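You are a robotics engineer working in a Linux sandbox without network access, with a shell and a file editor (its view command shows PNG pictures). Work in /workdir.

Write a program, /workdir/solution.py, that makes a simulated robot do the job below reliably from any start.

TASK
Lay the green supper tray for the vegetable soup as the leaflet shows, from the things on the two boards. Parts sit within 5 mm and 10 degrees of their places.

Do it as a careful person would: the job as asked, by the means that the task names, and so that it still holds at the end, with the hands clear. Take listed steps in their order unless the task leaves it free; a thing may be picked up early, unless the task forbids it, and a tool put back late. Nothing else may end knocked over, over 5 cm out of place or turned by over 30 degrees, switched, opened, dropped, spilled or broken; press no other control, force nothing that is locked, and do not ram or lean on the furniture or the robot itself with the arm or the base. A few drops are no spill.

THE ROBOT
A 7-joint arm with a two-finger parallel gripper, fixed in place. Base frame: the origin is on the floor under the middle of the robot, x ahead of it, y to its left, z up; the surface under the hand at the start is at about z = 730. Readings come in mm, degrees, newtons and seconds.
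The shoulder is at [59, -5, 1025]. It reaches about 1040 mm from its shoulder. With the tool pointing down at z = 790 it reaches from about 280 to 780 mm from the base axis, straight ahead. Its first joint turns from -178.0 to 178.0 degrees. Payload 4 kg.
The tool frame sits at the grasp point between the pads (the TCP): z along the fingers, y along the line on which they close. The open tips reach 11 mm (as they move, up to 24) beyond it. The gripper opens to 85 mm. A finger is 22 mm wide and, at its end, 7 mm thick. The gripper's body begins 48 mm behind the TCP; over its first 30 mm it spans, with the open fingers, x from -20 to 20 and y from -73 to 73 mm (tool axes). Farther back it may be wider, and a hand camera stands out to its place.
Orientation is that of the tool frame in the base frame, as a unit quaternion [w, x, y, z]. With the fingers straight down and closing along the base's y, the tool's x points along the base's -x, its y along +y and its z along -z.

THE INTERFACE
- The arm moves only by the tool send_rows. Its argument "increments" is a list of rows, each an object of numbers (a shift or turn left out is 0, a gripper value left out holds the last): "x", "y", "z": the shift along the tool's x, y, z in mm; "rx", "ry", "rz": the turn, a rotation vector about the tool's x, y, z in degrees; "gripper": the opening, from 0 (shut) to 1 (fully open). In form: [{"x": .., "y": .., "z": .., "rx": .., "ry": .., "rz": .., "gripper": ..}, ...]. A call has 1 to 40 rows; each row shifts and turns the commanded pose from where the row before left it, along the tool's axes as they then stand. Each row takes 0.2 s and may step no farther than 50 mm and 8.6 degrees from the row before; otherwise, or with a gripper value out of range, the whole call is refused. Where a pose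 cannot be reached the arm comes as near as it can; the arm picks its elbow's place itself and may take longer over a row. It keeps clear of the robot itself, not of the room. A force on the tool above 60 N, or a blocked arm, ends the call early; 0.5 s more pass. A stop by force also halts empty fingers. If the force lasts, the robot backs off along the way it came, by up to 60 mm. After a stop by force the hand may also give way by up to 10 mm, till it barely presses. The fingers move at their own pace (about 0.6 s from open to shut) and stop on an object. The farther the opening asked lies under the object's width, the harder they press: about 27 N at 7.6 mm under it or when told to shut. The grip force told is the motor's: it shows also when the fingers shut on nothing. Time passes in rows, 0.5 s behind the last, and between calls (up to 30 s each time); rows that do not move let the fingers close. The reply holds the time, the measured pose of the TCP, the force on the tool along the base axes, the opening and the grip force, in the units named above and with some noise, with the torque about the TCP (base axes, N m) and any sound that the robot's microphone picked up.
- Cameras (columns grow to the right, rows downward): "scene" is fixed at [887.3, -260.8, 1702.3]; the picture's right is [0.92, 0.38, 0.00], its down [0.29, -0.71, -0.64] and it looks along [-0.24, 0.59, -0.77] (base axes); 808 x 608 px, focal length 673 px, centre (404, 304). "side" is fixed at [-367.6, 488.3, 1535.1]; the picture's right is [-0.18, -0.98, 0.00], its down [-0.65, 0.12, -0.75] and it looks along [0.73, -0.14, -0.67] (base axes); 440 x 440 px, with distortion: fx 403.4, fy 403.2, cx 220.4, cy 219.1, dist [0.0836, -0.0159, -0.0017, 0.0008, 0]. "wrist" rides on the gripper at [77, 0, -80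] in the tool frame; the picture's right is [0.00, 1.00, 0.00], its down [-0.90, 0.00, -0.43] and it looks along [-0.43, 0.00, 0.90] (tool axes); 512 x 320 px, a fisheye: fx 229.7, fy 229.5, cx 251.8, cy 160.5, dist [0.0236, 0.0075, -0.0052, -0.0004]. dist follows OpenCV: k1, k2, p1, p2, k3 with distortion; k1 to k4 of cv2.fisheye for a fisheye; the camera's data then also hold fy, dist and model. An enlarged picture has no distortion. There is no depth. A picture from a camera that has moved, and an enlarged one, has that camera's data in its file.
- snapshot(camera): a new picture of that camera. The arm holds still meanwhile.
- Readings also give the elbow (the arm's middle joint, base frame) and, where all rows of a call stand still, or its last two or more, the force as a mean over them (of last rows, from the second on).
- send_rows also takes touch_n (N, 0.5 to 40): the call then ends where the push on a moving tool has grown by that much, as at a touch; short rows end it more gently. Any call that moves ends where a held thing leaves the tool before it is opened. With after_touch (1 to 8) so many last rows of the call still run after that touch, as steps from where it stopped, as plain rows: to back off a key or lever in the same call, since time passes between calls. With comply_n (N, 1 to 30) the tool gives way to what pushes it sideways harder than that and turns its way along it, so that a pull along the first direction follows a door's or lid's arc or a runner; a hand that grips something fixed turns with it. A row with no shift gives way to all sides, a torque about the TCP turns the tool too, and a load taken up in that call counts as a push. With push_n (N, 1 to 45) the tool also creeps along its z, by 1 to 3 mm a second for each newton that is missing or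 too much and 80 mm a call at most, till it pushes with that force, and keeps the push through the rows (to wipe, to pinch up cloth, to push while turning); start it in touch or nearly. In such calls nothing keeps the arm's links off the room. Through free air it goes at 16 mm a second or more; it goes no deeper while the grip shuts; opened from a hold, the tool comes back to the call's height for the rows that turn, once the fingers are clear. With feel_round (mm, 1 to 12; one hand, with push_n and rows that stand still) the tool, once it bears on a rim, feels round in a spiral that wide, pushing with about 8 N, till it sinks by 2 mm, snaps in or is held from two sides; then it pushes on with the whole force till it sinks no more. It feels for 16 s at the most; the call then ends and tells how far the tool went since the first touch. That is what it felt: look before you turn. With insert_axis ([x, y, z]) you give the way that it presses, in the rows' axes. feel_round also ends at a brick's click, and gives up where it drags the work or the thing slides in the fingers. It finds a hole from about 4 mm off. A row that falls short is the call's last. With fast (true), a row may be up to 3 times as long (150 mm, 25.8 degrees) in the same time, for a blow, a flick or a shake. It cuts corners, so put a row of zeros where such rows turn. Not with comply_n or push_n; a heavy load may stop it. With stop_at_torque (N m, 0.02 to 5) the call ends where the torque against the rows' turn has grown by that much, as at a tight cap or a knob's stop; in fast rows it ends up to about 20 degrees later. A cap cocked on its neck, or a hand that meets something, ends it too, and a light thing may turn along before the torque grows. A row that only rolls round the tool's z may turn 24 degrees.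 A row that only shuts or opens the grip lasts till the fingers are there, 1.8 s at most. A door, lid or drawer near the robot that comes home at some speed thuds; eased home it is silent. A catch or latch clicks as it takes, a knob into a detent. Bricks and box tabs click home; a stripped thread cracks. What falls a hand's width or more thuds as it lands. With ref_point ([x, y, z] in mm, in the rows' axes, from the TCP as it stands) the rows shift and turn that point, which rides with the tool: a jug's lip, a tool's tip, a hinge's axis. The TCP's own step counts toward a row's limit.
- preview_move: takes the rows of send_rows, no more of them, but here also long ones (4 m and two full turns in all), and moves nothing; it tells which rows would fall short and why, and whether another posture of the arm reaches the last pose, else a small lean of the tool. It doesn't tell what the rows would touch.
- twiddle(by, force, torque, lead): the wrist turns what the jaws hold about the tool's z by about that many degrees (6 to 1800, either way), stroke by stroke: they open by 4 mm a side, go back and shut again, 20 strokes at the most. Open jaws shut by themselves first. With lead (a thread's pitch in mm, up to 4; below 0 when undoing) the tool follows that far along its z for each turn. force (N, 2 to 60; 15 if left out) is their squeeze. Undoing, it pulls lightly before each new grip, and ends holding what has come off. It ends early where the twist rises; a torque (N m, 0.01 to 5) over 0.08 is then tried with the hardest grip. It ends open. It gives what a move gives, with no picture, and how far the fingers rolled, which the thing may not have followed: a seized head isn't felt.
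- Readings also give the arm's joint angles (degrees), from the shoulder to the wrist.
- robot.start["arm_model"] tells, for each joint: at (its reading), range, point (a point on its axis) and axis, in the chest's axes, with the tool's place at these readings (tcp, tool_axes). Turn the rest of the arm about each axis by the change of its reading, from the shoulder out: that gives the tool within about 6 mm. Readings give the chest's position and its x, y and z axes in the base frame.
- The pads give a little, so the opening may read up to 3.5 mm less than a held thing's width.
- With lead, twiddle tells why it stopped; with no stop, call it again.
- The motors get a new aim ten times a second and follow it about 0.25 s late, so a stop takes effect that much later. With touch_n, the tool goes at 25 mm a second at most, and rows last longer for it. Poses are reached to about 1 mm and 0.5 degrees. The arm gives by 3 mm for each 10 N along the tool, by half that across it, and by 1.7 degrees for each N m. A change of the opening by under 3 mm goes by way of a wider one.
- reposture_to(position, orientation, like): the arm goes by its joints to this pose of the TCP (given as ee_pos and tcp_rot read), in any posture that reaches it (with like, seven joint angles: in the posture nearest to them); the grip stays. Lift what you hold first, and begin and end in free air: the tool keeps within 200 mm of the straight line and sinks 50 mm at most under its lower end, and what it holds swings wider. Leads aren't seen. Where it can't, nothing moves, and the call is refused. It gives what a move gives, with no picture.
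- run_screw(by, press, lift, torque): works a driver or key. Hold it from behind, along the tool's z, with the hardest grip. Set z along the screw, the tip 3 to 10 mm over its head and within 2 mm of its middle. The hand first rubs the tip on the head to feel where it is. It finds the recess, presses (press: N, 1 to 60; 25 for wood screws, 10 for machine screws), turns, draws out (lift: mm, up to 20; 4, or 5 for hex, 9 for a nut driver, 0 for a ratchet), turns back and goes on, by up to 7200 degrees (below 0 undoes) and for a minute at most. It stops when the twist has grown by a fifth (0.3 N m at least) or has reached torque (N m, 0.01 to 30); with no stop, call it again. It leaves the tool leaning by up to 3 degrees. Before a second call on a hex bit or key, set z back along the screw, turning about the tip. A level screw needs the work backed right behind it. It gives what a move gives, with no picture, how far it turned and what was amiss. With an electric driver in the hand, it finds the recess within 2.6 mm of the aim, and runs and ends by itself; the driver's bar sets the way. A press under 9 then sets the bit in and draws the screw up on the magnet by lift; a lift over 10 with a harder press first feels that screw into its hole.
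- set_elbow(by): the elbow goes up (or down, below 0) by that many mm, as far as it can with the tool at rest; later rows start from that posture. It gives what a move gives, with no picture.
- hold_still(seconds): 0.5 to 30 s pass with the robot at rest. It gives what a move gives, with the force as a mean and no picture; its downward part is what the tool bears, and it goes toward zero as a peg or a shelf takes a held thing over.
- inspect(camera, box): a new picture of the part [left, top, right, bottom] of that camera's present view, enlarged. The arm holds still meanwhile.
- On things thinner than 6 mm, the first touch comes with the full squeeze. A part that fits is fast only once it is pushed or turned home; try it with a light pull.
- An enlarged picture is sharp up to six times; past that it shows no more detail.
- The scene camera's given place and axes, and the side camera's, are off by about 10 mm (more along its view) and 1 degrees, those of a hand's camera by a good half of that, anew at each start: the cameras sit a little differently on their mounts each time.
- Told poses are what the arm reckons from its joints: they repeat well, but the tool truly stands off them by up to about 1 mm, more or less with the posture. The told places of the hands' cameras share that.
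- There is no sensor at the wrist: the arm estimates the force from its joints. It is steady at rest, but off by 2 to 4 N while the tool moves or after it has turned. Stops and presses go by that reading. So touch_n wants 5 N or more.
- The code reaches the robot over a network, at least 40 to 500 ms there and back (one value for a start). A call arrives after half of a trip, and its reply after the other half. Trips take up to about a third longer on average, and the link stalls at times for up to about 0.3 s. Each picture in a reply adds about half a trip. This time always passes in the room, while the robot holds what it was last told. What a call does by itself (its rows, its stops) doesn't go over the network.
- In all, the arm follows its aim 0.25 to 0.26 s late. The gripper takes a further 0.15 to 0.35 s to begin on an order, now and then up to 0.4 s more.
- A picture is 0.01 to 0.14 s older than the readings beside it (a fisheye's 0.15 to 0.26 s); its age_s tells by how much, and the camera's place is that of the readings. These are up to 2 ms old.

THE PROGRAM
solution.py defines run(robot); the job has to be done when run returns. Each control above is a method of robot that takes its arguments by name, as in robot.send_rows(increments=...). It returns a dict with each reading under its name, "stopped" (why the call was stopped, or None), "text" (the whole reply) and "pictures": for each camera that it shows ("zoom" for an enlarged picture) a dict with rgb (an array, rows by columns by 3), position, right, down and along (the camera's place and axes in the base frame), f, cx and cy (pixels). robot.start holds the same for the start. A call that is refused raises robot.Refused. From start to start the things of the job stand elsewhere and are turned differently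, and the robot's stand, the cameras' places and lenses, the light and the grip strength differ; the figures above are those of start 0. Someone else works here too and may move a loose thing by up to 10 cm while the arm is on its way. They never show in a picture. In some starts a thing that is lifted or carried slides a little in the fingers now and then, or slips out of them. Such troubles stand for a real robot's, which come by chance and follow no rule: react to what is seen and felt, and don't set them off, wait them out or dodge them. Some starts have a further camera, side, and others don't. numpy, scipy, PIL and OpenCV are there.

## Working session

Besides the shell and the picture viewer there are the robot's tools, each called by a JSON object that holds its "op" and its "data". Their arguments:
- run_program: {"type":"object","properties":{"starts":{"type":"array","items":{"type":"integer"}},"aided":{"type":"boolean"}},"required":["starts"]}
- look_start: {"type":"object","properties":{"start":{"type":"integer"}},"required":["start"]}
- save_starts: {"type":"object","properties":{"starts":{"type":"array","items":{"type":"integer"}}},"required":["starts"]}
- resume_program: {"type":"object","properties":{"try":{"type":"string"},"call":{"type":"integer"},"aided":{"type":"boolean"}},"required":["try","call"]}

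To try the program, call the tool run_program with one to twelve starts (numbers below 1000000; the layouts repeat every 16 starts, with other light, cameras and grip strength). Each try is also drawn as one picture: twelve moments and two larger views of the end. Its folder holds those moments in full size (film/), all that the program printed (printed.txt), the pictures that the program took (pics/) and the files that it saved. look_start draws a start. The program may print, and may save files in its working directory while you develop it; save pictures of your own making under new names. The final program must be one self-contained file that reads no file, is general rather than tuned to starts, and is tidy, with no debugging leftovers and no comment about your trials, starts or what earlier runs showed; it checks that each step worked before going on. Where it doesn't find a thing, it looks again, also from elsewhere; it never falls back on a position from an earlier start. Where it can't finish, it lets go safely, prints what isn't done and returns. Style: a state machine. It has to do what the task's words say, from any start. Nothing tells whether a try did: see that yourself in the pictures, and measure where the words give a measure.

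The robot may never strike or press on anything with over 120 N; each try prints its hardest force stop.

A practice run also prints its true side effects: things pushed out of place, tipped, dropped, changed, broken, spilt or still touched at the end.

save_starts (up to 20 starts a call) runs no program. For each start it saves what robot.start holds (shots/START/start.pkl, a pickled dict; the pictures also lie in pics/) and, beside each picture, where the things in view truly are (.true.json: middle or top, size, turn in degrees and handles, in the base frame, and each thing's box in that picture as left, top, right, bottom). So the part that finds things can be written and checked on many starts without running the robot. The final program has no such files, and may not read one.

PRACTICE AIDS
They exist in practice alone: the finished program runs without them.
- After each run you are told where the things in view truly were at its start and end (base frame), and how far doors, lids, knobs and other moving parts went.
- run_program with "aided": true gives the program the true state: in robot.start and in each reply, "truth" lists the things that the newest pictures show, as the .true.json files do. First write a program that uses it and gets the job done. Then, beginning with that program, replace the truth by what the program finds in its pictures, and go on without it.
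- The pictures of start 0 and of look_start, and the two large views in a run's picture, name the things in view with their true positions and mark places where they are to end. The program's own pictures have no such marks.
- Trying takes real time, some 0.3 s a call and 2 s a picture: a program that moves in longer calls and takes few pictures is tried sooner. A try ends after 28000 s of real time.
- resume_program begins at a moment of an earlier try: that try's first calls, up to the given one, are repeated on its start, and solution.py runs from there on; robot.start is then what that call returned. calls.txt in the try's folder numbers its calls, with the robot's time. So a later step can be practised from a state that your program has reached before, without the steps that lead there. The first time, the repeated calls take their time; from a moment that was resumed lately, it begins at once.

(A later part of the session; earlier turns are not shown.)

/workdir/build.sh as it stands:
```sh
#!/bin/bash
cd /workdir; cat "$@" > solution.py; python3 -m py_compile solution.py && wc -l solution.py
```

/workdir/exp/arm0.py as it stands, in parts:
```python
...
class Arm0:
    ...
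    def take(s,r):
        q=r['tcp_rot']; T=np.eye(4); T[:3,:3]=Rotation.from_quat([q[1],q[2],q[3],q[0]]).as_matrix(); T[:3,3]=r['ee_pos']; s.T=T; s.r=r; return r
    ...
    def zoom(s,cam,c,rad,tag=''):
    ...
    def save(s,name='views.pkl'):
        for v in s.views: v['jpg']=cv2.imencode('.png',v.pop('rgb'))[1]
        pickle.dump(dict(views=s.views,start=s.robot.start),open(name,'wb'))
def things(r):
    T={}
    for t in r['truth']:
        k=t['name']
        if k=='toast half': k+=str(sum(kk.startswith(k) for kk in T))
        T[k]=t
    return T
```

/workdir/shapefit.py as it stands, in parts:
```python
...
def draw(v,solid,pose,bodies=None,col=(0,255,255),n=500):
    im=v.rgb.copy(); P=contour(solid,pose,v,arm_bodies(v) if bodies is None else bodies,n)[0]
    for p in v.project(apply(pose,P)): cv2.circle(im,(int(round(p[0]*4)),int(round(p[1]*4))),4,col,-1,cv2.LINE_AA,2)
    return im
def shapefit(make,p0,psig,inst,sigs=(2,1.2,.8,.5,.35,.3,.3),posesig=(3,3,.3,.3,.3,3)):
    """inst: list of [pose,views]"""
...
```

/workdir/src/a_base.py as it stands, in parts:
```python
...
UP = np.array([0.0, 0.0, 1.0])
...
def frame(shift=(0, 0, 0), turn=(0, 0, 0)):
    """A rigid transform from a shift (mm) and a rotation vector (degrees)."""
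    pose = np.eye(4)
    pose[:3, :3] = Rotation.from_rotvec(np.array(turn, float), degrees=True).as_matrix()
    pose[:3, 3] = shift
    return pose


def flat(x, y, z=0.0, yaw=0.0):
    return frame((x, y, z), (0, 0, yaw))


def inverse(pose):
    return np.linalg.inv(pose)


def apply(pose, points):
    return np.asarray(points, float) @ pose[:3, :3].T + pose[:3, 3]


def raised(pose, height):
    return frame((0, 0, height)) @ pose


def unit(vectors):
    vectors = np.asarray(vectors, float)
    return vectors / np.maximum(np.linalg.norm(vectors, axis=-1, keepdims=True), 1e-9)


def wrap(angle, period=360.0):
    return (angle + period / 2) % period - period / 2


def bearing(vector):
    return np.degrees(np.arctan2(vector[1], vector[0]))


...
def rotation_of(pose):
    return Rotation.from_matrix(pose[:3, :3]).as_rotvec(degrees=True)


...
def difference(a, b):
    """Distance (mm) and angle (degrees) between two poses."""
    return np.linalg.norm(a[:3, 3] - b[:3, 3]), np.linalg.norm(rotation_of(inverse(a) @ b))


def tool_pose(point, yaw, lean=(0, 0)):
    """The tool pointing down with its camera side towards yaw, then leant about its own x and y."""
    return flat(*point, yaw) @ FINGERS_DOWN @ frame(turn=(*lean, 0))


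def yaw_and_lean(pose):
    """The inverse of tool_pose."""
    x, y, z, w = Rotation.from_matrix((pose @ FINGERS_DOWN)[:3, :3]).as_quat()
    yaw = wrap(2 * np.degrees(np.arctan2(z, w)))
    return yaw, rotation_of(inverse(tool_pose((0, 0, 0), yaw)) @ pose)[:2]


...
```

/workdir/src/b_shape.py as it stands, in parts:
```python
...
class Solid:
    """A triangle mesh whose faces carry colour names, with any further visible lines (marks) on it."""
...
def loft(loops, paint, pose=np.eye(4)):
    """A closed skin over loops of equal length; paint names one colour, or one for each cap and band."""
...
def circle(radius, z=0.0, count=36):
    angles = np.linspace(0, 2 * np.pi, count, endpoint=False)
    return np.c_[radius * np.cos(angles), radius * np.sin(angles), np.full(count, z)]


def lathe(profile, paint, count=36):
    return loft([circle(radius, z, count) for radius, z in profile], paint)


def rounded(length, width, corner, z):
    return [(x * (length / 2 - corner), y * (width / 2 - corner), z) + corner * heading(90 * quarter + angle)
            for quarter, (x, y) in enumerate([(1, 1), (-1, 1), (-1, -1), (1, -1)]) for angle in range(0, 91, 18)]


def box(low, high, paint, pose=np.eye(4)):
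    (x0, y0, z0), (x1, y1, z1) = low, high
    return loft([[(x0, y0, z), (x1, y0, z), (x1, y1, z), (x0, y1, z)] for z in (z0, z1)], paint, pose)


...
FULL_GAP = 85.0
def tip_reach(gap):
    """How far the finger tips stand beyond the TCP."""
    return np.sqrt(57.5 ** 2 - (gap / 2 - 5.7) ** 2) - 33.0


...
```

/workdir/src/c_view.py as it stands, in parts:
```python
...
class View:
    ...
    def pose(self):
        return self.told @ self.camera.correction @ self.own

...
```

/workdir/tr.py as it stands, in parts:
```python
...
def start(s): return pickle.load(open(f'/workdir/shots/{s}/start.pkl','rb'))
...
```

View /workdir/viz/a.png

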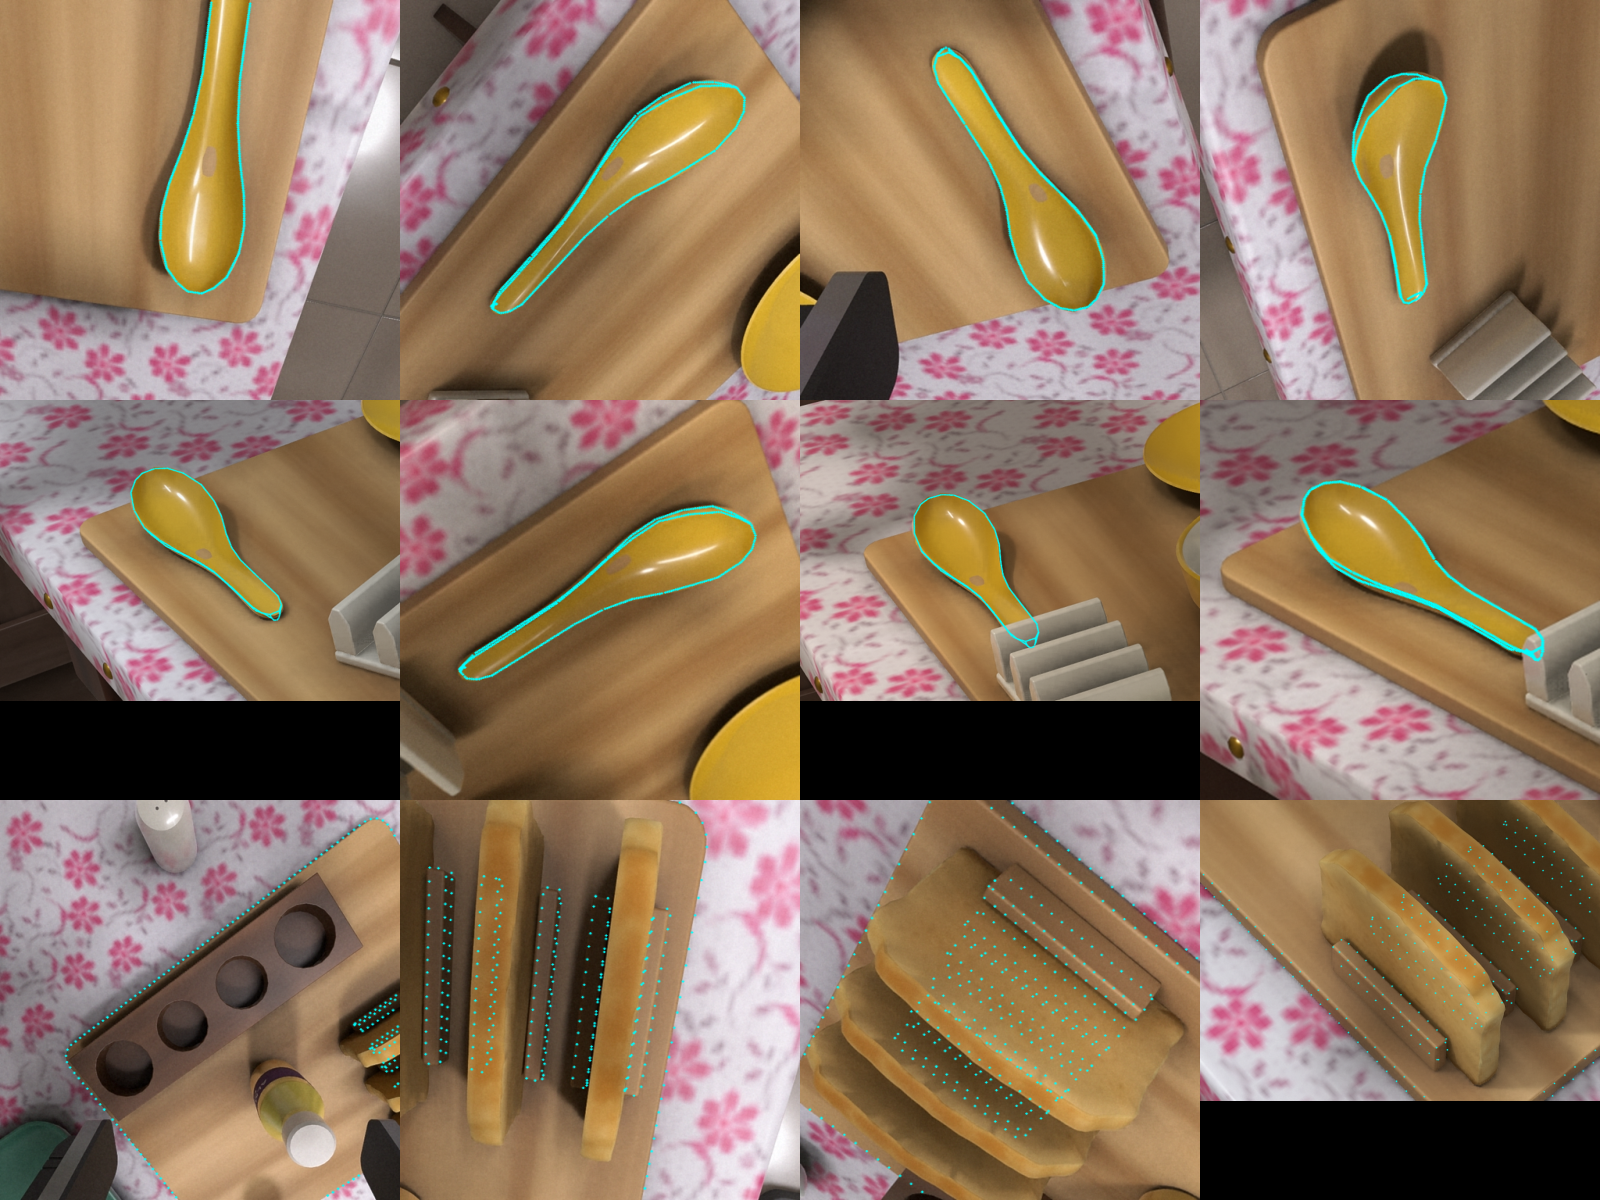

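```bash
cd /workdir
cat > src/e_models.py <<'E'
# ---------------------------------------------------------------- the things of the job

TRAY_FLOOR, BOARD_TOP, HOLE_FLOOR, SAUCER_WELL, RACK_FLOOR = 3.4, 9.0, 8.0, 4.0, 4.8
HOLES = {"olive oil cruet": (-73, 19.0), "salt pot": (-24, 16.5), "pepper pot": (24, 16.5),
         "almond oil cruet": (73, 19.0)}
RACK_PITCH = 25.5
BOARD_SLOTS = [(78, -85), (78, -49), (78, -13)]


def pot_solid(colour):
    return Solid(lathe([(15.4, 0), (15.5, 48.5), (12.5, 57.8), (7.5, 59.9), (0.5, 61)], colour, 28))


def cruet_solid(glass, label, cap):
    profile = [(18, 0), (18, 34), (18, 61.5), (18, 70.5), (9.5, 90), (9.5, 101.7), (10.8, 101.7), (10.8, 116)]
    return Solid(lathe(profile, ["any", "any", label, glass, glass, glass, cap, cap, cap], 28))


def tray_solid():
    profile = [(5, 0), (0, 15), (1.5, 15.4), (5, 8), (8, 4.8), (12, TRAY_FLOOR)]
    return Solid(loft([rounded(319.4 - 2 * inset, 213.6 - 2 * inset, 24.3 - inset, z) for inset, z in profile], "tray"))


def board_solid(slots):
    ribs = [box((x - 30, y + side - 2.5, BOARD_TOP), (x + 30, y + side + 2.5, 24.8), "wood")
            for x, y in slots for side in (-9.8, 9.8)]
    return Solid(loft([rounded(279.5, 214.6, 12.5, z) for z in (0, BOARD_TOP - 0.5)], "wood"), *ribs)


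def block_solid():
    return Solid(box((-99.8, -26.8, 0), (99.8, 26.8, 25.6), "walnut"),
                 marks=[circle(radius, 25.6) + (x, 0, 0) for x, radius in HOLES.values()])


def saucer_solid():
    profile = [(33, 0), (36, 1.5), (50, 9), (61, 16.8), (60, 17.9), (48, 10.5), (34, SAUCER_WELL)]
    return Solid(lathe(profile, "yellow", 48))


def bowl_solid():
    outside = [(25, 0), (25, 6), (36.1, 12), (42.6, 20), (47.4, 30), (50.4, 42), (52, 54), (49, 54.2)]
    inside = [(47.4, 42), (44.4, 30), (39.5, 21), (32, 13), (20, 8)]
    return Solid(lathe(outside + inside, ["any"] * 4 + ["yellow"] * 4 + ["white"] * 6, 48))


def rack_solid():
    section = [(-5.9, 3.6), (5.9, 3.6), (5.9, 24.4), (2.2, 30.5), (-2.2, 30.5), (-5.9, 24.4)]
    fins = [loft([[(x, place * RACK_PITCH + y, z) for y, z in section] for x in (-25.6, 25.6)], "white")
            for place in (-1.5, -0.5, 0.5, 1.5)]
    return Solid(box((-26.7, -45, 0), (26.7, 45, RACK_FLOOR), "white"), *fins)


def toast_solid():
    side = [(45.6, 0), (45, 34), (47, 44), (43.5, 50), (36, 54), (20, 56)]
    outline = side + [(0, 57.4)] + [(-x, z) for x, z in side[::-1]]
    return Solid(loft([[(x, y, z) for x, z in outline] for y in (-5.3, 5.3)], "toast"))


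def spoon_solid():
    """The spoon as it lies, handle towards +x: place, half width, rim and keel of each section."""
    sections = [(-61, 3.3, 26, 22), (-58, 8.4, 25.4, 16), (-53, 13.5, 22.7, 9), (-43, 17.8, 18.8, 5),
                (-33, 18.5, 13.8, 2.5), (-22, 16.3, 10.6, 0.5), (-10, 12.3, 8, 1), (2, 9.1, 7, 2), (15, 7.2, 6.9, 2),
                (35, 6.8, 6.6, 1.4), (55, 6.8, 5.8, 0.5), (61, 5.2, 4.5, 0.5), (63.7, 2.5, 3.7, 1.5)]
    return Solid(loft([[(x, half * np.cos(a), rim - (rim - keel) * np.sin(a)) for a in np.linspace(0, np.pi, 7)]
                       for x, half, rim, keel in sections], "yellow"))


E
cat > src/g_arm.py <<'E'
# ---------------------------------------------------------------- the arm

UPPER_ARM, FOREARM, WRIST_TO_TCP = 420.8, 314.4, 309.5


class Arm:
    """Moves the tool to absolute poses and keeps the latest readings."""

    def __init__(self, robot):
        self.robot = robot
        self.shoulder = np.add(robot.start["chest position"], robot.start["arm_model"]["point"][1])
        self.note(robot.start)
        self.aim = self.tool.copy()

    def note(self, reading):
        self.reading = reading
        w, x, y, z = reading["tcp_rot"]
        self.tool = frame(reading["ee_pos"], Rotation.from_quat([x, y, z, w]).as_rotvec(degrees=True))
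        self.gap = float(np.clip(reading["finger_gap"], 0, FULL_GAP))
        self.elbow = np.array(reading["elbow"], float)
        self.force = np.array(reading.get("mean force", reading["contact_force"]), float)

    def posture(self, pose):
        """With the elbow at its highest: shoulder-to-wrist distance, wrist bend, wrist roll, elbow."""
        line = apply(pose, (0, 0, -WRIST_TO_TCP)) - self.shoulder
        stretch, way = np.linalg.norm(line), unit(line)
        along = (UPPER_ARM ** 2 - FOREARM ** 2 + stretch ** 2) / (2 * stretch)
        elbow = along * way + np.sqrt(max(UPPER_ARM ** 2 - along ** 2, 0)) * unit(UP - way[2] * way)
        forearm = unit(line - elbow) @ pose[:3, :3]
        return stretch, np.degrees(np.arccos(np.clip(forearm[2], -1, 1))), bearing(forearm), self.shoulder + elbow

    def strain(self, pose):
        """Zero for an easy pose, one at the edge of what the arm can do."""
        stretch, bend, roll, _ = self.posture(pose)
        return max(0, (stretch - 670) / 50, (400 - stretch) / 70, (40 - bend) / 22, (bend - 95) / 15,
                   (abs(roll) - 120) / 35)

    def path(self, start, goal, step=40.0):
        """Poses along the straight line to a goal, turning the way that the wrist's roll allows."""
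        (yaw, lean), (goal_yaw, goal_lean) = yaw_and_lean(start), yaw_and_lean(goal)
        here, there = start[:3, 3], goal[:3, 3]
        roll = self.posture(start)[2]
        if difference(start, self.tool)[1] < 10:
            roll = self.reading["joint angles"][6] + wrap(roll - self.reading["joint angles"][6])
        sweep = wrap(bearing(there - self.shoulder) - bearing(here - self.shoulder))
        turn = self.posture(goal)[2] - roll + sweep
        turn += wrap(goal_yaw - yaw - turn)
        angle = np.hypot(turn, np.linalg.norm(goal_lean - lean))
        count = int(np.ceil(max(np.linalg.norm(there - here) / step, angle / min(7.0, step / 4), 1)))
        return [tool_pose(here + (there - here) * t, yaw + turn * t, lean + (goal_lean - lean) * t)
                for t in np.arange(1, count + 1) / count]

    def follow(self, poses, gap=None, **options):
        """Sends the tool through poses; returns why it stopped on the way, or None."""
        for first in range(0, len(poses), 40):
            line = [self.aim] + poses[first:first + 40]
            rows = []
            for before, after in zip(line, line[1:]):
                change = inverse(before) @ after
                row = dict(zip(("x", "y", "z", "rx", "ry", "rz"), map(float, [*change[:3, 3], *rotation_of(change)])))
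                rows.append(row if gap is None else dict(row, gripper=float(np.clip(gap / FULL_GAP, 0, 1))))
            self.note(self.robot.send_rows(increments=rows, **options))
            if self.reading["stopped"] or "push_n" in options:
                self.aim = self.tool.copy()
                return self.reading["stopped"]
            self.aim = line[-1]
            distance, angle = difference(self.aim, self.tool)
            self.trust_reading(1.0 if distance > 6 or angle > 4 else 0.25)
        return None

    def trust_reading(self, share):
        error = inverse(self.aim) @ self.tool
        self.aim = self.aim @ frame(share * error[:3, 3], share * rotation_of(error))

    def move(self, goal, step=40.0, gap=None, **options):
        return self.follow(self.path(self.aim, goal, step), gap, **options)

    def settle(self, goal, within=0.6):
        """Moves to a pose and works off what the joints' friction leaves of the way."""
        for attempt in range(4):
            stopped = self.move(goal)
            if stopped or np.linalg.norm((self.tool - goal)[:2, 3]) < within * (1 + attempt / 4):
                return stopped
            self.trust_reading(0.4)
        return None

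    def set_gap(self, gap):
        self.follow([self.aim] * 2, gap)

    def raise_elbow(self):
        """Brings the elbow back up where it has drifted to one side."""
        sag = self.posture(self.tool)[3][2] - self.elbow[2]
        if sag > 20:
            self.note(self.robot.set_elbow(by=float(min(sag, 300))))


E
cat > exp/mech.py <<'E'
import pickle
LOG=open('log.txt','w')
def log(*a): print(*a,file=LOG,flush=True)
class A2(Arm):
    def follow(s,poses,gap=None,**o):
        st=Arm.follow(s,poses,gap,**o); r=s.reading
        log('  f',len(poses),r['time'],'err',np.round(s.tool[:3,3]-poses[-1][:3,3],1),np.round(rotation_of(inverse(poses[-1])@s.tool),1),'F',r['contact_force'],'gap',r['finger_gap'],r['grasp_force'],'j7',r['joint angles'][6],o or '',(st or '')[:60],' / '.join(l for l in r['text'].split('\n') if ':' not in l[:32] and 'joints allow' not in l or l.startswith('sound') or l.startswith('heard')))
        return st
def run(robot):
    a=A2(robot); z0=Arm0(robot); T=things(robot.start); tr=T['green supper tray']; F=flat(*tr['centre'][:2],730,tr['yaw'])
    def pics(tag,c,rad):
        z0.take(a.reading); z0.zoom('wrist',c,rad,tag); z0.zoom('scene',c,rad,tag); z0.zoom('side',c,rad,tag)
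    def travel(G):
        h=lambda P: raised(P,max(0,960-P[2,3]))
        a.move(h(a.aim)); a.move(h(G)); a.raise_elbow(); a.move(G)
    def tpose(k):
        t=T[k]; foot=9 if t['centre'][2]-t['size'][2]/2>735 or 'spoon' in k else 0
        return flat(*t['centre'][:2],730+foot,t['yaw'])
    def grasp(tip,yaw,lean,gap): return tool_pose(tip,yaw,lean)@frame((0,0,-tip_reach(gap)))
    def job(k,P,Q,G,opening,rel,ins=False,back=40,under=0):
        log(k,'strain',round(a.strain(P@G),2),round(a.strain(Q@G),2))
        a.set_gap(opening); pre=P@G@frame((0,0,-back)); travel(pre); a.settle(P@G@frame((0,0,-8))); a.move(P@G,step=5,touch_n=8); a.set_gap(under)
        c=np.array([0,0,T[k]['size'][2]/2]); rad=max(T[k]['size'])*.62
        pics(k+' shut',apply(P,c),rad)
        a.move(raised(P@G,40),step=15); travel(raised(Q@G,45)); pics(k+' held',apply(raised(Q,45),c),rad)
        a.settle(raised(Q@G,ins or 8)); st=a.move(raised(Q@G,-3),step=4,touch_n=6); log('   short',round(a.tool[2,3]-(Q@G)[2,3],1))
        if ins and a.tool[2,3]-(Q@G)[2,3]>6:
            a.follow([a.aim]*3,push_n=8,feel_round=4); log(a.reading['text']); log('   short',round(a.tool[2,3]-(Q@G)[2,3],1))
        pics(k+' down',apply(Q,c),rad); a.set_gap(rel); a.move(a.aim@frame((0,0,-back)),step=15); a.move(raised(a.aim,100)); pics(k+' end',apply(Q,c),rad)
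        t=[t for t in z0.views[-2]['truth'] if t['name']==T[k]['name']]
        for t in t: log('   RESULT',k,np.round(apply(inverse(F),t['centre']),1),t['yaw']-tr['yaw'],t['tilt'])
    B=F@flat(0,67,3.4)
    job('cruet block',tpose('cruet block'),B,grasp((0,0,12),0,(0,0),54),70,61)
    def rnd(k,yaw=0): P=tpose(k); return flat(*P[:3,3],tr['yaw']+yaw)
    job('salt pot',rnd('salt pot'),B@flat(-24,0,8),grasp((0,0,27),0,(0,0),31),47,39,22)
    job('pepper pot',rnd('pepper pot'),B@flat(24,0,8),grasp((0,0,27),0,(0,0),31),47,39,22)
    job('olive oil cruet',rnd('olive oil cruet',90),B@flat(-73,0,8,90),grasp((0,0,52),0,(0,0),36),50,44,22,70)
    job('almond oil cruet',rnd('almond oil cruet'),B@flat(73,0,8),grasp((0,0,52),0,(0,0),36),50,44,22,70)
    S=F@flat(-83,-31,3.4)
    Gs=grasp((0,-52.5,12.2),0,(50,0),2)
    if Gs[1,2]<0: Gs=grasp((0,-52.5,12.2),0,(-50,0),2)
    job('yellow saucer',rnd('yellow saucer',60),S@flat(0,0,0,60),Gs,12,10,back=25)
    Gb=grasp((0,-47.5,36),0,(10,0),3)
    if Gb[1,2]<0: Gb=grasp((0,-47.5,36),0,(-10,0),3)
    job('yellow bowl',rnd('yellow bowl',60),S@flat(0,0,4,60),Gb,20,12,back=35)
    R=F@flat(98,-31,3.4)
    job('toast rack',tpose('toast rack'),R,grasp((0,0,8),90,(0,0),51),70,60)
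    for k,y in (('toast half1',0),('toast half0',-25.5),('toast half2',25.5)):
        job(k,tpose(k),R@flat(0,y,4.8),grasp((0,0,49),0,(0,0),11),21,15,30,back=25)
    job('yellow spoon',tpose('yellow spoon'),F@flat(13.3,-38,3.4,-90),grasp((15,0,1.5),180,(0,0),14),32,22)
    z0.save()
E
./build.sh src/a_base.py src/b_shape.py src/g_arm.py exp/arm0.py exp/mech.py
```

```text
425 solution.py
```

{"op": "run_program", "data": {"starts": [0], "aided": true}}

```text
start 0: the program ran to its end; ended at 498 s after 354 calls; force stops 1, the hardest at 60 N; side effects: none; picture: runs/008_start0/film.png
truly, at the start (base frame, mm): green supper tray middle [461.0, 402.0, 738.0], turned -43.0 degrees; cruet block middle [712.0, 224.0, 752.0], turned -45.0 degrees; olive oil cruet middle [672.0, 162.0, 797.0], turned 30.0 degrees; salt pot middle [735.0, 386.0, 760.0], turned -116.0 degrees; pepper pot middle [597.0, 55.0, 760.0], turned 72.0 degrees; almond oil cruet middle [551.0, 191.0, 797.0], turned -171.0 degrees; yellow saucer middle [192.0, 694.0, 749.0], turned -48.0 degrees; yellow bowl middle [312.0, 612.0, 766.0], turned -43.0 degrees; toast rack middle [211.0, 513.0, 754.0], turned 42.0 degrees; toast half middle [675.0, 42.0, 768.0], turned -45.0 degrees; toast half middle [701.0, 67.0, 768.0], turned -45.0 degrees; toast half middle [726.0, 93.0, 768.0], turned -45.0 degrees; yellow spoon middle [122.0, 610.0, 750.0], turned -48.0 degrees; beech board middle [680.0, 157.0, 742.0], turned -45.0 degrees
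truly, at the end (base frame, mm): green supper tray middle [461.0, 403.0, 738.0], turned -43.0 degrees; cruet block middle [506.0, 449.0, 747.0], turned -45.0 degrees; olive oil cruet middle [635.0, 91.0, 757.0], turned -10.0 degrees; salt pot middle [735.0, 386.0, 760.0], turned -116.0 degrees; pepper pot middle [522.0, 433.0, 770.0], turned 70.0 degrees; almond oil cruet middle [558.0, 398.0, 798.0], turned -171.0 degrees; yellow saucer middle [380.0, 435.0, 744.0], turned -47.0 degrees; yellow bowl middle [380.0, 438.0, 765.0], turned -45.0 degrees; toast rack middle [511.0, 311.0, 749.0], turned -43.0 degrees; toast half middle [523.0, 264.0, 773.0], turned -45.0 degrees; toast half middle [712.0, 65.0, 784.0], turned -45.0 degrees; toast half middle [528.0, 328.0, 769.0], turned -43.0 degrees; yellow spoon middle [446.0, 366.0, 745.0], turned -133.0 degrees; bread plate middle [657.0, 538.0, 749.0], turned -45.0 degrees; bread slice middle [675.0, 544.0, 769.0]; soup spoon middle [567.0, 628.0, 768.0], turned -48.0 degrees
```

```bash
cd /workdir; d=$(ls -d runs/* | tail -1); echo $d; grep -v "err \[.\{1,6\} .\{1,6\} .\{1,6\}\] .* j7 [-0-9.]*   $" $d/log.txt | cut -c1-260 | head -120
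```

```text
runs/008_start0
cruet block strain 0.48 0
  f 2 13.5 err [-10.8   0.8 -21.2] [-3.6 -0.1 -0.3] F [0.4, 0.5, -2.4] gap 72.5 0.2 j7 -61.3  stopped in row 2: the force on the tool passed its limit at  
  f 4 15.1 err [-0.9 -0.6 -0.6] [-0.4  0.  -0.2] F [0.2, 0.0, -1.4] gap 72.5 0.0 j7 -60.0 {'touch_n': 8}  
  f 3 33.7 err [0.3 0.6 3.1] [ 0.  -0.   0.2] F [1.0, -0.4, 4.2] gap 54.0 26.9 j7 -83.2 {'touch_n': 6}  
   short 0.1
   RESULT cruet block [ 3.8 67.8 17. ] 0.0 0
salt pot strain 2.27 0
  f 6 48.5 err [-120.9   33.5   -1.7] [0.1 0.1 0.2] F [-1.5, -0.7, -0.4] gap 47.7 0.0 j7 -80.0   out of reach, approached as far as the arm can: row 3 (row 3: joint 4 at its end (1 is at the shoulder); short by 7.0 mm and 0.0 degrees)
  f 5 50.9 err [-107.1   28.1  118.8] [0.5 0.  0.1] F [-0.9, -0.2, 0.2] gap 47.7 0.2 j7 -78.9   out of reach, approached as far as the arm can: row 1 (row 1: joint 4 at its end (1 is at the shoulder); short by 13.0 mm and 0.0 degrees)
  f 5 52.7 err [-93.8  23.6 130.4] [0.7 0.3 0.1] F [0.8, -0.3, -0.7] gap 47.7 0.1 j7 -77.9   out of reach, approached as far as the arm can: row 1 (row 1: joint 4 at its end (1 is at the shoulder); short by 13.0 mm and 0.0 degrees)
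  f 5 54.7 err [-83.2  19.8 111.8] [1.1 0.4 0.1] F [0.1, 0.3, -0.9] gap 47.7 0.0 j7 -76.9   out of reach, approached as far as the arm can: row 1 (row 1: joint 4 at its end (1 is at the shoulder); short by 11.0 mm and 0.0 degrees)
  f 4 56.4 err [-77.5  16.8 102.2] [ 1.2  0.3 -0. ] F [0.8, -0.3, -0.2] gap 47.7 0.0 j7 -76.7   out of reach, approached as far as the arm can: row 1 (row 1: joint 4 at its end (1 is at the shoulder); short by 24.0 mm and 0.0 degrees)
  f 4 58.4 err [-71.9  14.8  93.5] [ 1.5  0.4 -0. ] F [-0.2, -0.4, -0.2] gap 47.7 0.1 j7 -76.3   out of reach, approached as far as the arm can: row 1 (row 1: joint 4 at its end (1 is at the shoulder); short by 22.0 mm and 0.0 degrees)
  f 26 60.5 err [-65.4  11.7  89.2] [ 1.6  0.6 -0.1] F [-0.6, 0.7, -0.5] gap 47.7 0.0 j7 -75.6 {'touch_n': 8}  out of reach, approached as far as the arm can: row 4 (row 4: joint 4 at its end (1 is at the shoulder); short by 6.0 mm and 0.0 degrees)
  f 6 66.2 err [-61.6  10.2  44.8] [ 1.9  0.2 -0.2] F [-1.1, 0.0, 0.1] gap 0.0 21.9 j7 -75.1   out of reach, approached as far as the arm can: row 1 (row 1: joint 4 at its end (1 is at the shoulder); short by 8.0 mm and 0.0 degrees)
  f 3 68.3 err [ -2.1  -1.  -74. ] [0.3 0.2 0.1] F [-1.0, 1.0, -0.6] gap 0.0 21.6 j7 -75.3   out of reach, approached as far as the arm can: row 1 (row 1: joint 4 at its end (1 is at the shoulder); short by 11.0 mm and 0.0 degrees)
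  f 7 80.2 err [ 0.2  0.  -0.6] [ 0.1 -0.  -0. ] F [0.2, -0.9, 0.1] gap 0.0 21.5 j7 -73.6 {'touch_n': 6}  
   short -3.6
   RESULT salt pot [211.3 175.2  30. ] -73.0 0
pepper pot strain 0 0
  f 2 99.0 err [ 0.1 -0.2  2.7] [ 0.1  0.1 -0.1] F [-0.7, -0.1, 4.9] gap 48.1 0.0 j7 -24.9 {'touch_n': 8}  
  f 7 117.5 err [ 0.6  0.2 23.8] [-0.2  0.2 -0.1] F [0.3, -1.1, -2.0] gap 29.6 26.3 j7 -69.9 {'touch_n': 6} stopped in row 3: the force on the tool changed by as much a 
   short 20.8
  f 3 123.7 err [ -0.9  -3.3 -20. ] [ 0.3 -0.1  0. ] F [0.5, -1.3, -1.7] gap 29.6 27.2 j7 -69.0 {'push_n': 8, 'feel_round': 4} stopped in row 3: it sank and bears again, or is held from t the tool went since the first touch: [-0.9, -3.2, -19.7]
time: 123.7
ee_pos: [523.9, 431.5, 792.9]
tcp_rot: [-0.001, 0.93, -0.366, 0.001]
contact_force: [0.5, -1.3, -1.7]
mean force: [0.03, -1.96, 2.76]
moment: [0.01, 0.12, 0.14]
finger_gap: 29.6
grasp_force: 27.2
joint angles: [56.2, 59.8, 31.5, 61.4, -29.6, 65.7, -69.0]
elbow: [268.0, 300.1, 1233.0]
joints allow a turn about the tool's z of: [120.0, -280.0]
the tool went since the first touch: [-0.9, -3.2, -19.7]
chest position: [0.1, -0.0, 1024.6]
chest axes: [[1.0, 0.0, 0.0], [0.0, 1.0, 0.0], [0.0, 0.0, 1.0]]
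stops so far: 1, the hardest at 60 N
stopped in row 3: it sank and bears again, or is held from two sides; the commanded pose is now the measured one
   short 0.8
   RESULT pepper pot [24.9 64.2 40. ] 113.0 0
olive oil cruet strain 0 0
  f 2 145.0 err [ 0.6 -0.2  0.3] [ 0.3  0.1 -0. ] F [-0.1, 0.0, -0.4] gap 50.3 0.1 j7 39.8 {'touch_n': 8}  
  f 7 162.3 err [ 0.4 -0.7 -0.9] [-0.  -0.   0.1] F [1.6, 0.5, 2.5] gap 0.0 20.4 j7 2.3 {'touch_n': 6}  
   short -3.9
   RESULT olive oil cruet [ 339.4 -108.8   27. ] 32.0 90
almond oil cruet strain 0 0
  f 2 181.8 err [ 0.8 -0.2 -0.1] [-0.1  0.  -0.2] F [-0.2, 1.6, -1.3] gap 50.7 0.1 j7 -41.1 {'touch_n': 8}  
  f 7 197.8 err [ 0.3  0.2 21.6] [-0.   0.   0.3] F [0.4, -0.7, 0.2] gap 35.5 25.9 j7 -66.7 {'touch_n': 6} stopped in row 3: the force on the tool changed by as much a 
   short 18.6
  f 3 205.2 err [ -3.5  -2.3 -19.9] [-0.1  0.1 -0.1] F [1.3, -0.5, 1.2] gap 35.5 27.0 j7 -66.1 {'push_n': 8, 'feel_round': 4} stopped in row 3: it sank and bears again, or is held from t the tool went since the first touch: [-3.6, -2.6, -19.9]
time: 205.2
ee_pos: [556.9, 399.1, 815.3]
tcp_rot: [0.001, 0.93, -0.368, 0.001]
contact_force: [1.3, -0.5, 1.2]
mean force: [-0.75, -1.21, 5.61]
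moment: [-0.12, 0.17, -0.06]
finger_gap: 35.5
grasp_force: 27.0
joint angles: [51.8, 58.9, 32.0, 58.9, -28.9, 69.2, -66.1]
elbow: [289.1, 281.0, 1239.0]
joints allow a turn about the tool's z of: [120.0, -280.0]
the tool went since the first touch: [-3.6, -2.6, -19.9]
chest position: [0.1, -0.0, 1024.6]
chest axes: [[1.0, 0.0, 0.0], [0.0, 1.0, 0.0], [0.0, 0.0, 1.0]]
stops so far: 1, the hardest at 60 N
stopped in row 3: it sank and bears again, or is held from two sides; the commanded pose is now the measured one
   short -1.3
   RESULT almond oil cruet [72.9 62.5 68. ] -128.0 0
yellow saucer strain 0.1 0
  f 2 225.6 err [-0.4  0.   0.4] [0.1 0.  0.1] F [2.5, -1.1, -0.3] gap 11.8 0.0 j7 39.2 {'touch_n': 8}  
  f 3 243.2 err [ 1.1 -0.4  4.9] [ 0.5  0.2 -0.1] F [0.1, -1.2, 2.8] gap 5.2 24.6 j7 59.2 {'touch_n': 6} stopped in row 3: the force on the tool changed by as much a 
   short 1.9
   RESULT yellow saucer [-81.7 -31.1  14. ] -4.0 0
yellow bowl strain 0 0.1
  f 2 265.9 err [0.2 0.3 0.2] [-0.  -0.  -0.1] F [3.2, 1.0, 0.4] gap 20.0 0.1 j7 -29.3 {'touch_n': 8}  
  f 3 281.7 err [0.5 0.1 3. ] [0.4 0.2 0.1] F [1.2, -1.9, 1.1] gap 4.8 24.6 j7 -4.8 {'touch_n': 6}  
   short 0.0
   RESULT yellow bowl [-83.1 -29.6  35. ] -2.0 0
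toast rack strain 0 0
  f 2 303.1 err [ 0.5 -0.3 -0.3] [-0.  -0.1 -0.1] F [2.0, 0.4, 1.1] gap 69.9 0.1 j7 51.8 {'touch_n': 8}  
  f 3 320.3 err [-0.   0.2  3.5] [ 0.1  0.  -0. ] F [1.5, 1.9, -1.6] gap 52.2 27.0 j7 20.9 {'touch_n': 6} stopped in row 3: the force on the tool changed by as much a 
   short 0.5
   RESULT toast rack [ 98.  -30.3  19. ] 0.0 0
toast half1 strain 0 0
  f 2 341.1 err [ 0.6 -0.2 -0.5] [-0.1  0.   0. ] F [-1.5, 0.7, 1.2] gap 20.7 0.0 j7 -36.4 {'touch_n': 8}  
  f 3 347.3 err [   0.2    0.6 -108.8] [-0.1  0.   0. ] F [-0.8, 0.4, 0.2] gap 0.0 22.0 j7 -37.6  stopped in row 1: the held thing left the tool; the commande 
  f 9 357.2 err [-0.2 -0.6  0.3] [-0.  -0.4 -0.1] F [0.8, -0.1, 0.3] gap 0.0 21.9 j7 -57.5 {'touch_n': 6}  
   short -2.7
   RESULT toast half1 [ 441.5 -121.5   38. ] 0.0 0
   RESULT toast half1 [412.7 -76.   54. ] -2.0 0
   RESULT toast half1 [405.8 -49.5  38. ] -2.0 0
toast half0 strain 0 0
  f 2 378.6 err [-0.4 -0.1 -0.1] [-0.1 -0.1 -0.1] F [1.2, -0.1, 1.9] gap 20.7 0.1 j7 -32.4 {'touch_n': 8}  
  f 9 396.4 err [ 0.2  0.3 10.2] [ 0.1 -0.1  0.2] F [-0.2, 0.0, 1.0] gap 11.1 26.5 j7 -57.0 {'touch_n': 6} stopped in row 9: the force on the tool changed by as much a 
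   short 7.2
  f 3 413.9 err [-2.   3.  -5.8] [-0.4 -0.2  1.1] F [-4.5, -1.2, 2.6] gap 11.1 26.6 j7 -58.7 {'push_n': 8, 'feel_round': 4}  the tool went since the first touch: [-1.7, 2.3, -3.1]
time: 413.9
ee_pos: [492.3, 297.1, 813.1]
tcp_rot: [0.002, 0.926, -0.377, -0.004]
contact_force: [-4.5, -1.2, 2.6]
mean force: [-0.42, -0.93, 8.08]
moment: [0.35, -0.26, -0.26]
finger_gap: 11.1
grasp_force: 26.6
joint angles: [50.4, 45.6, 27.6, 88.3, -25.0, 52.9, -58.7]
elbow: [258.1, 229.0, 1317.1]
joints allow a turn about the tool's z of: [140.0, -300.0]
the tool went since the first touch: [-1.7, 2.3, -3.1]
chest position: [-0.1, -0.0, 1024.6]
chest axes: [[1.0, 0.0, 0.0002], [0.0, 1.0, 0.0001], [-0.0002, -0.0001, 1.0]]
stops so far: 1, the hardest at 60 N
   short 1.4
   RESULT toast half0 [140.2 -58.   43. ] -2.0 6
   RESULT toast half0 [412.7 -76.   54. ] -2.0 0
   RESULT toast half0 [405.8 -49.5  38. ] -2.0 0
toast half2 strain 0.21 0
  f 2 433.4 err [-0.6 -0.3 -1.5] [-0.   0.  -0.1] F [1.0, -0.8, 0.5] gap 21.1 0.0 j7 -41.3 {'touch_n': 8}  
  f 9 450.4 err [-0.2  0.1  3.9] [ 0.  -0.   0.2] F [-2.9, 0.1, 0.5] gap 11.1 26.5 j7 -60.8 {'touch_n': 6} stopped in row 9: the force on the tool changed by as much a 
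```

```bash
cd /workdir && ls -la . src exp runs viz | head -120
```

```text
.:
total 112
drwxr-xr-x 10 agent agent  4096 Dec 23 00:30 .
drwxr-xr-x 22 root  root   4096 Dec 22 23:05 ..
drwxr-xr-x  2 agent agent  4096 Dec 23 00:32 __pycache__
-rwxr-xr-x  1 agent agent   104 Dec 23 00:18 build.sh
-rw-r--r--  1 agent agent  2413 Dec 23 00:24 cal_test.py
-rw-r--r--  1 agent agent   462 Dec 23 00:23 dev.py
drwxr-xr-x  2 agent agent  4096 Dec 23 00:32 exp
-rw-r--r--  1 agent agent   940 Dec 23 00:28 hand_meas.py
-rw-r--r--  1 agent agent   445 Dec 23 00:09 mont.py
drwxr-xr-x  2 agent agent  4096 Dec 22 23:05 pics
-rw-r--r--  1 agent agent  1552 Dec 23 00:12 plan.py
drwxr-xr-x 11 agent agent  4096 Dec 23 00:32 runs
-rw-r--r--  1 agent agent  1335 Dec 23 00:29 sf1.py
-rw-r--r--  1 agent agent  1630 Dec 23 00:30 sf2.py
-rw-r--r--  1 agent agent  1454 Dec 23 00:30 sf3.py
-rw-r--r--  1 agent agent  3047 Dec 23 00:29 shapefit.py
drwxr-xr-x 18 agent agent  4096 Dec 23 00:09 shots
-rw-r--r--  1 agent agent 21293 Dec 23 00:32 solution.py
drwxr-xr-x  2 agent agent  4096 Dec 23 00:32 src
drwxr-xr-x  3 agent agent  4096 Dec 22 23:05 start0
-rw-r--r--  1 agent agent  1558 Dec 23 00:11 tr.py
drwxr-xr-x  2 agent agent  4096 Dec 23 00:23 viz

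exp:
total 28
drwxr-xr-x  2 agent agent 4096 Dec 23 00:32 .
drwxr-xr-x 10 agent agent 4096 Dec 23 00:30 ..
-rw-r--r--  1 agent agent 4248 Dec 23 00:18 arm0.py
-rw-r--r--  1 agent agent 1285 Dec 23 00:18 collect.py
-rw-r--r--  1 agent agent 1305 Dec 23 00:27 hand.py
-rw-r--r--  1 agent agent 3719 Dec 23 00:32 mech.py

runs:
total 44
drwxr-xr-x 11 agent agent 4096 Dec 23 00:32 .
drwxr-xr-x 10 agent agent 4096 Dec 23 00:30 ..
drwxr-xr-x  4 agent agent 4096 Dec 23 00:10 002_start0
drwxr-xr-x  4 agent agent 4096 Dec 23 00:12 003_start1
drwxr-xr-x  4 agent agent 4096 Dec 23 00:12 003_start3
drwxr-xr-x  3 agent agent 4096 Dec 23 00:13 004_start9
drwxr-xr-x  4 agent agent 4096 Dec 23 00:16 005_start0
drwxr-xr-x  4 agent agent 4096 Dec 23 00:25 006_start1
drwxr-xr-x  4 agent agent 4096 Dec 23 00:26 006_start4
drwxr-xr-x  4 agent agent 4096 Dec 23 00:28 007_start4
drwxr-xr-x  4 agent agent 4096 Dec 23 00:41 008_start0

src:
total 44
drwxr-xr-x  2 agent agent 4096 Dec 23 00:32 .
drwxr-xr-x 10 agent agent 4096 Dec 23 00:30 ..
-rw-r--r--  1 agent agent 2239 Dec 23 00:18 a_base.py
-rw-r--r--  1 agent agent 6325 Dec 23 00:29 b_shape.py
-rw-r--r--  1 agent agent 4873 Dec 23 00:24 c_view.py
-rw-r--r--  1 agent agent 3331 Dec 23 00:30 d_fit0.py
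-rw-r--r--  1 agent agent 3106 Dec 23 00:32 e_models.py
-rw-r--r--  1 agent agent 4762 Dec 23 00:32 g_arm.py

viz:
total 34148
drwxr-xr-x  2 agent agent    4096 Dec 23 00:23 .
drwxr-xr-x 10 agent agent    4096 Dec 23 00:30 ..
-rw-r--r--  1 agent agent 2645341 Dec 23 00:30 a.png
-rw-r--r--  1 agent agent 3414361 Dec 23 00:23 b.png
-rw-r--r--  1 agent agent 4718054 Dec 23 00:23 c.png
-rw-r--r--  1 agent agent 3641118 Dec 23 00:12 leaf.png
-rw-r--r--  1 agent agent 1628233 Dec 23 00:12 plan.png
-rw-r--r--  1 agent agent 1569011 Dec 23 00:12 plan_raw.png
-rw-r--r--  1 agent agent 3442119 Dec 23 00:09 sc0.png
-rw-r--r--  1 agent agent 3449604 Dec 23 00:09 sc1.png
-rw-r--r--  1 agent agent 3591617 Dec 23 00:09 sc2.png
-rw-r--r--  1 agent agent 3467304 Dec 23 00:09 sc3.png
-rw-r--r--  1 agent agent 3373684 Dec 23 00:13 w.png
```

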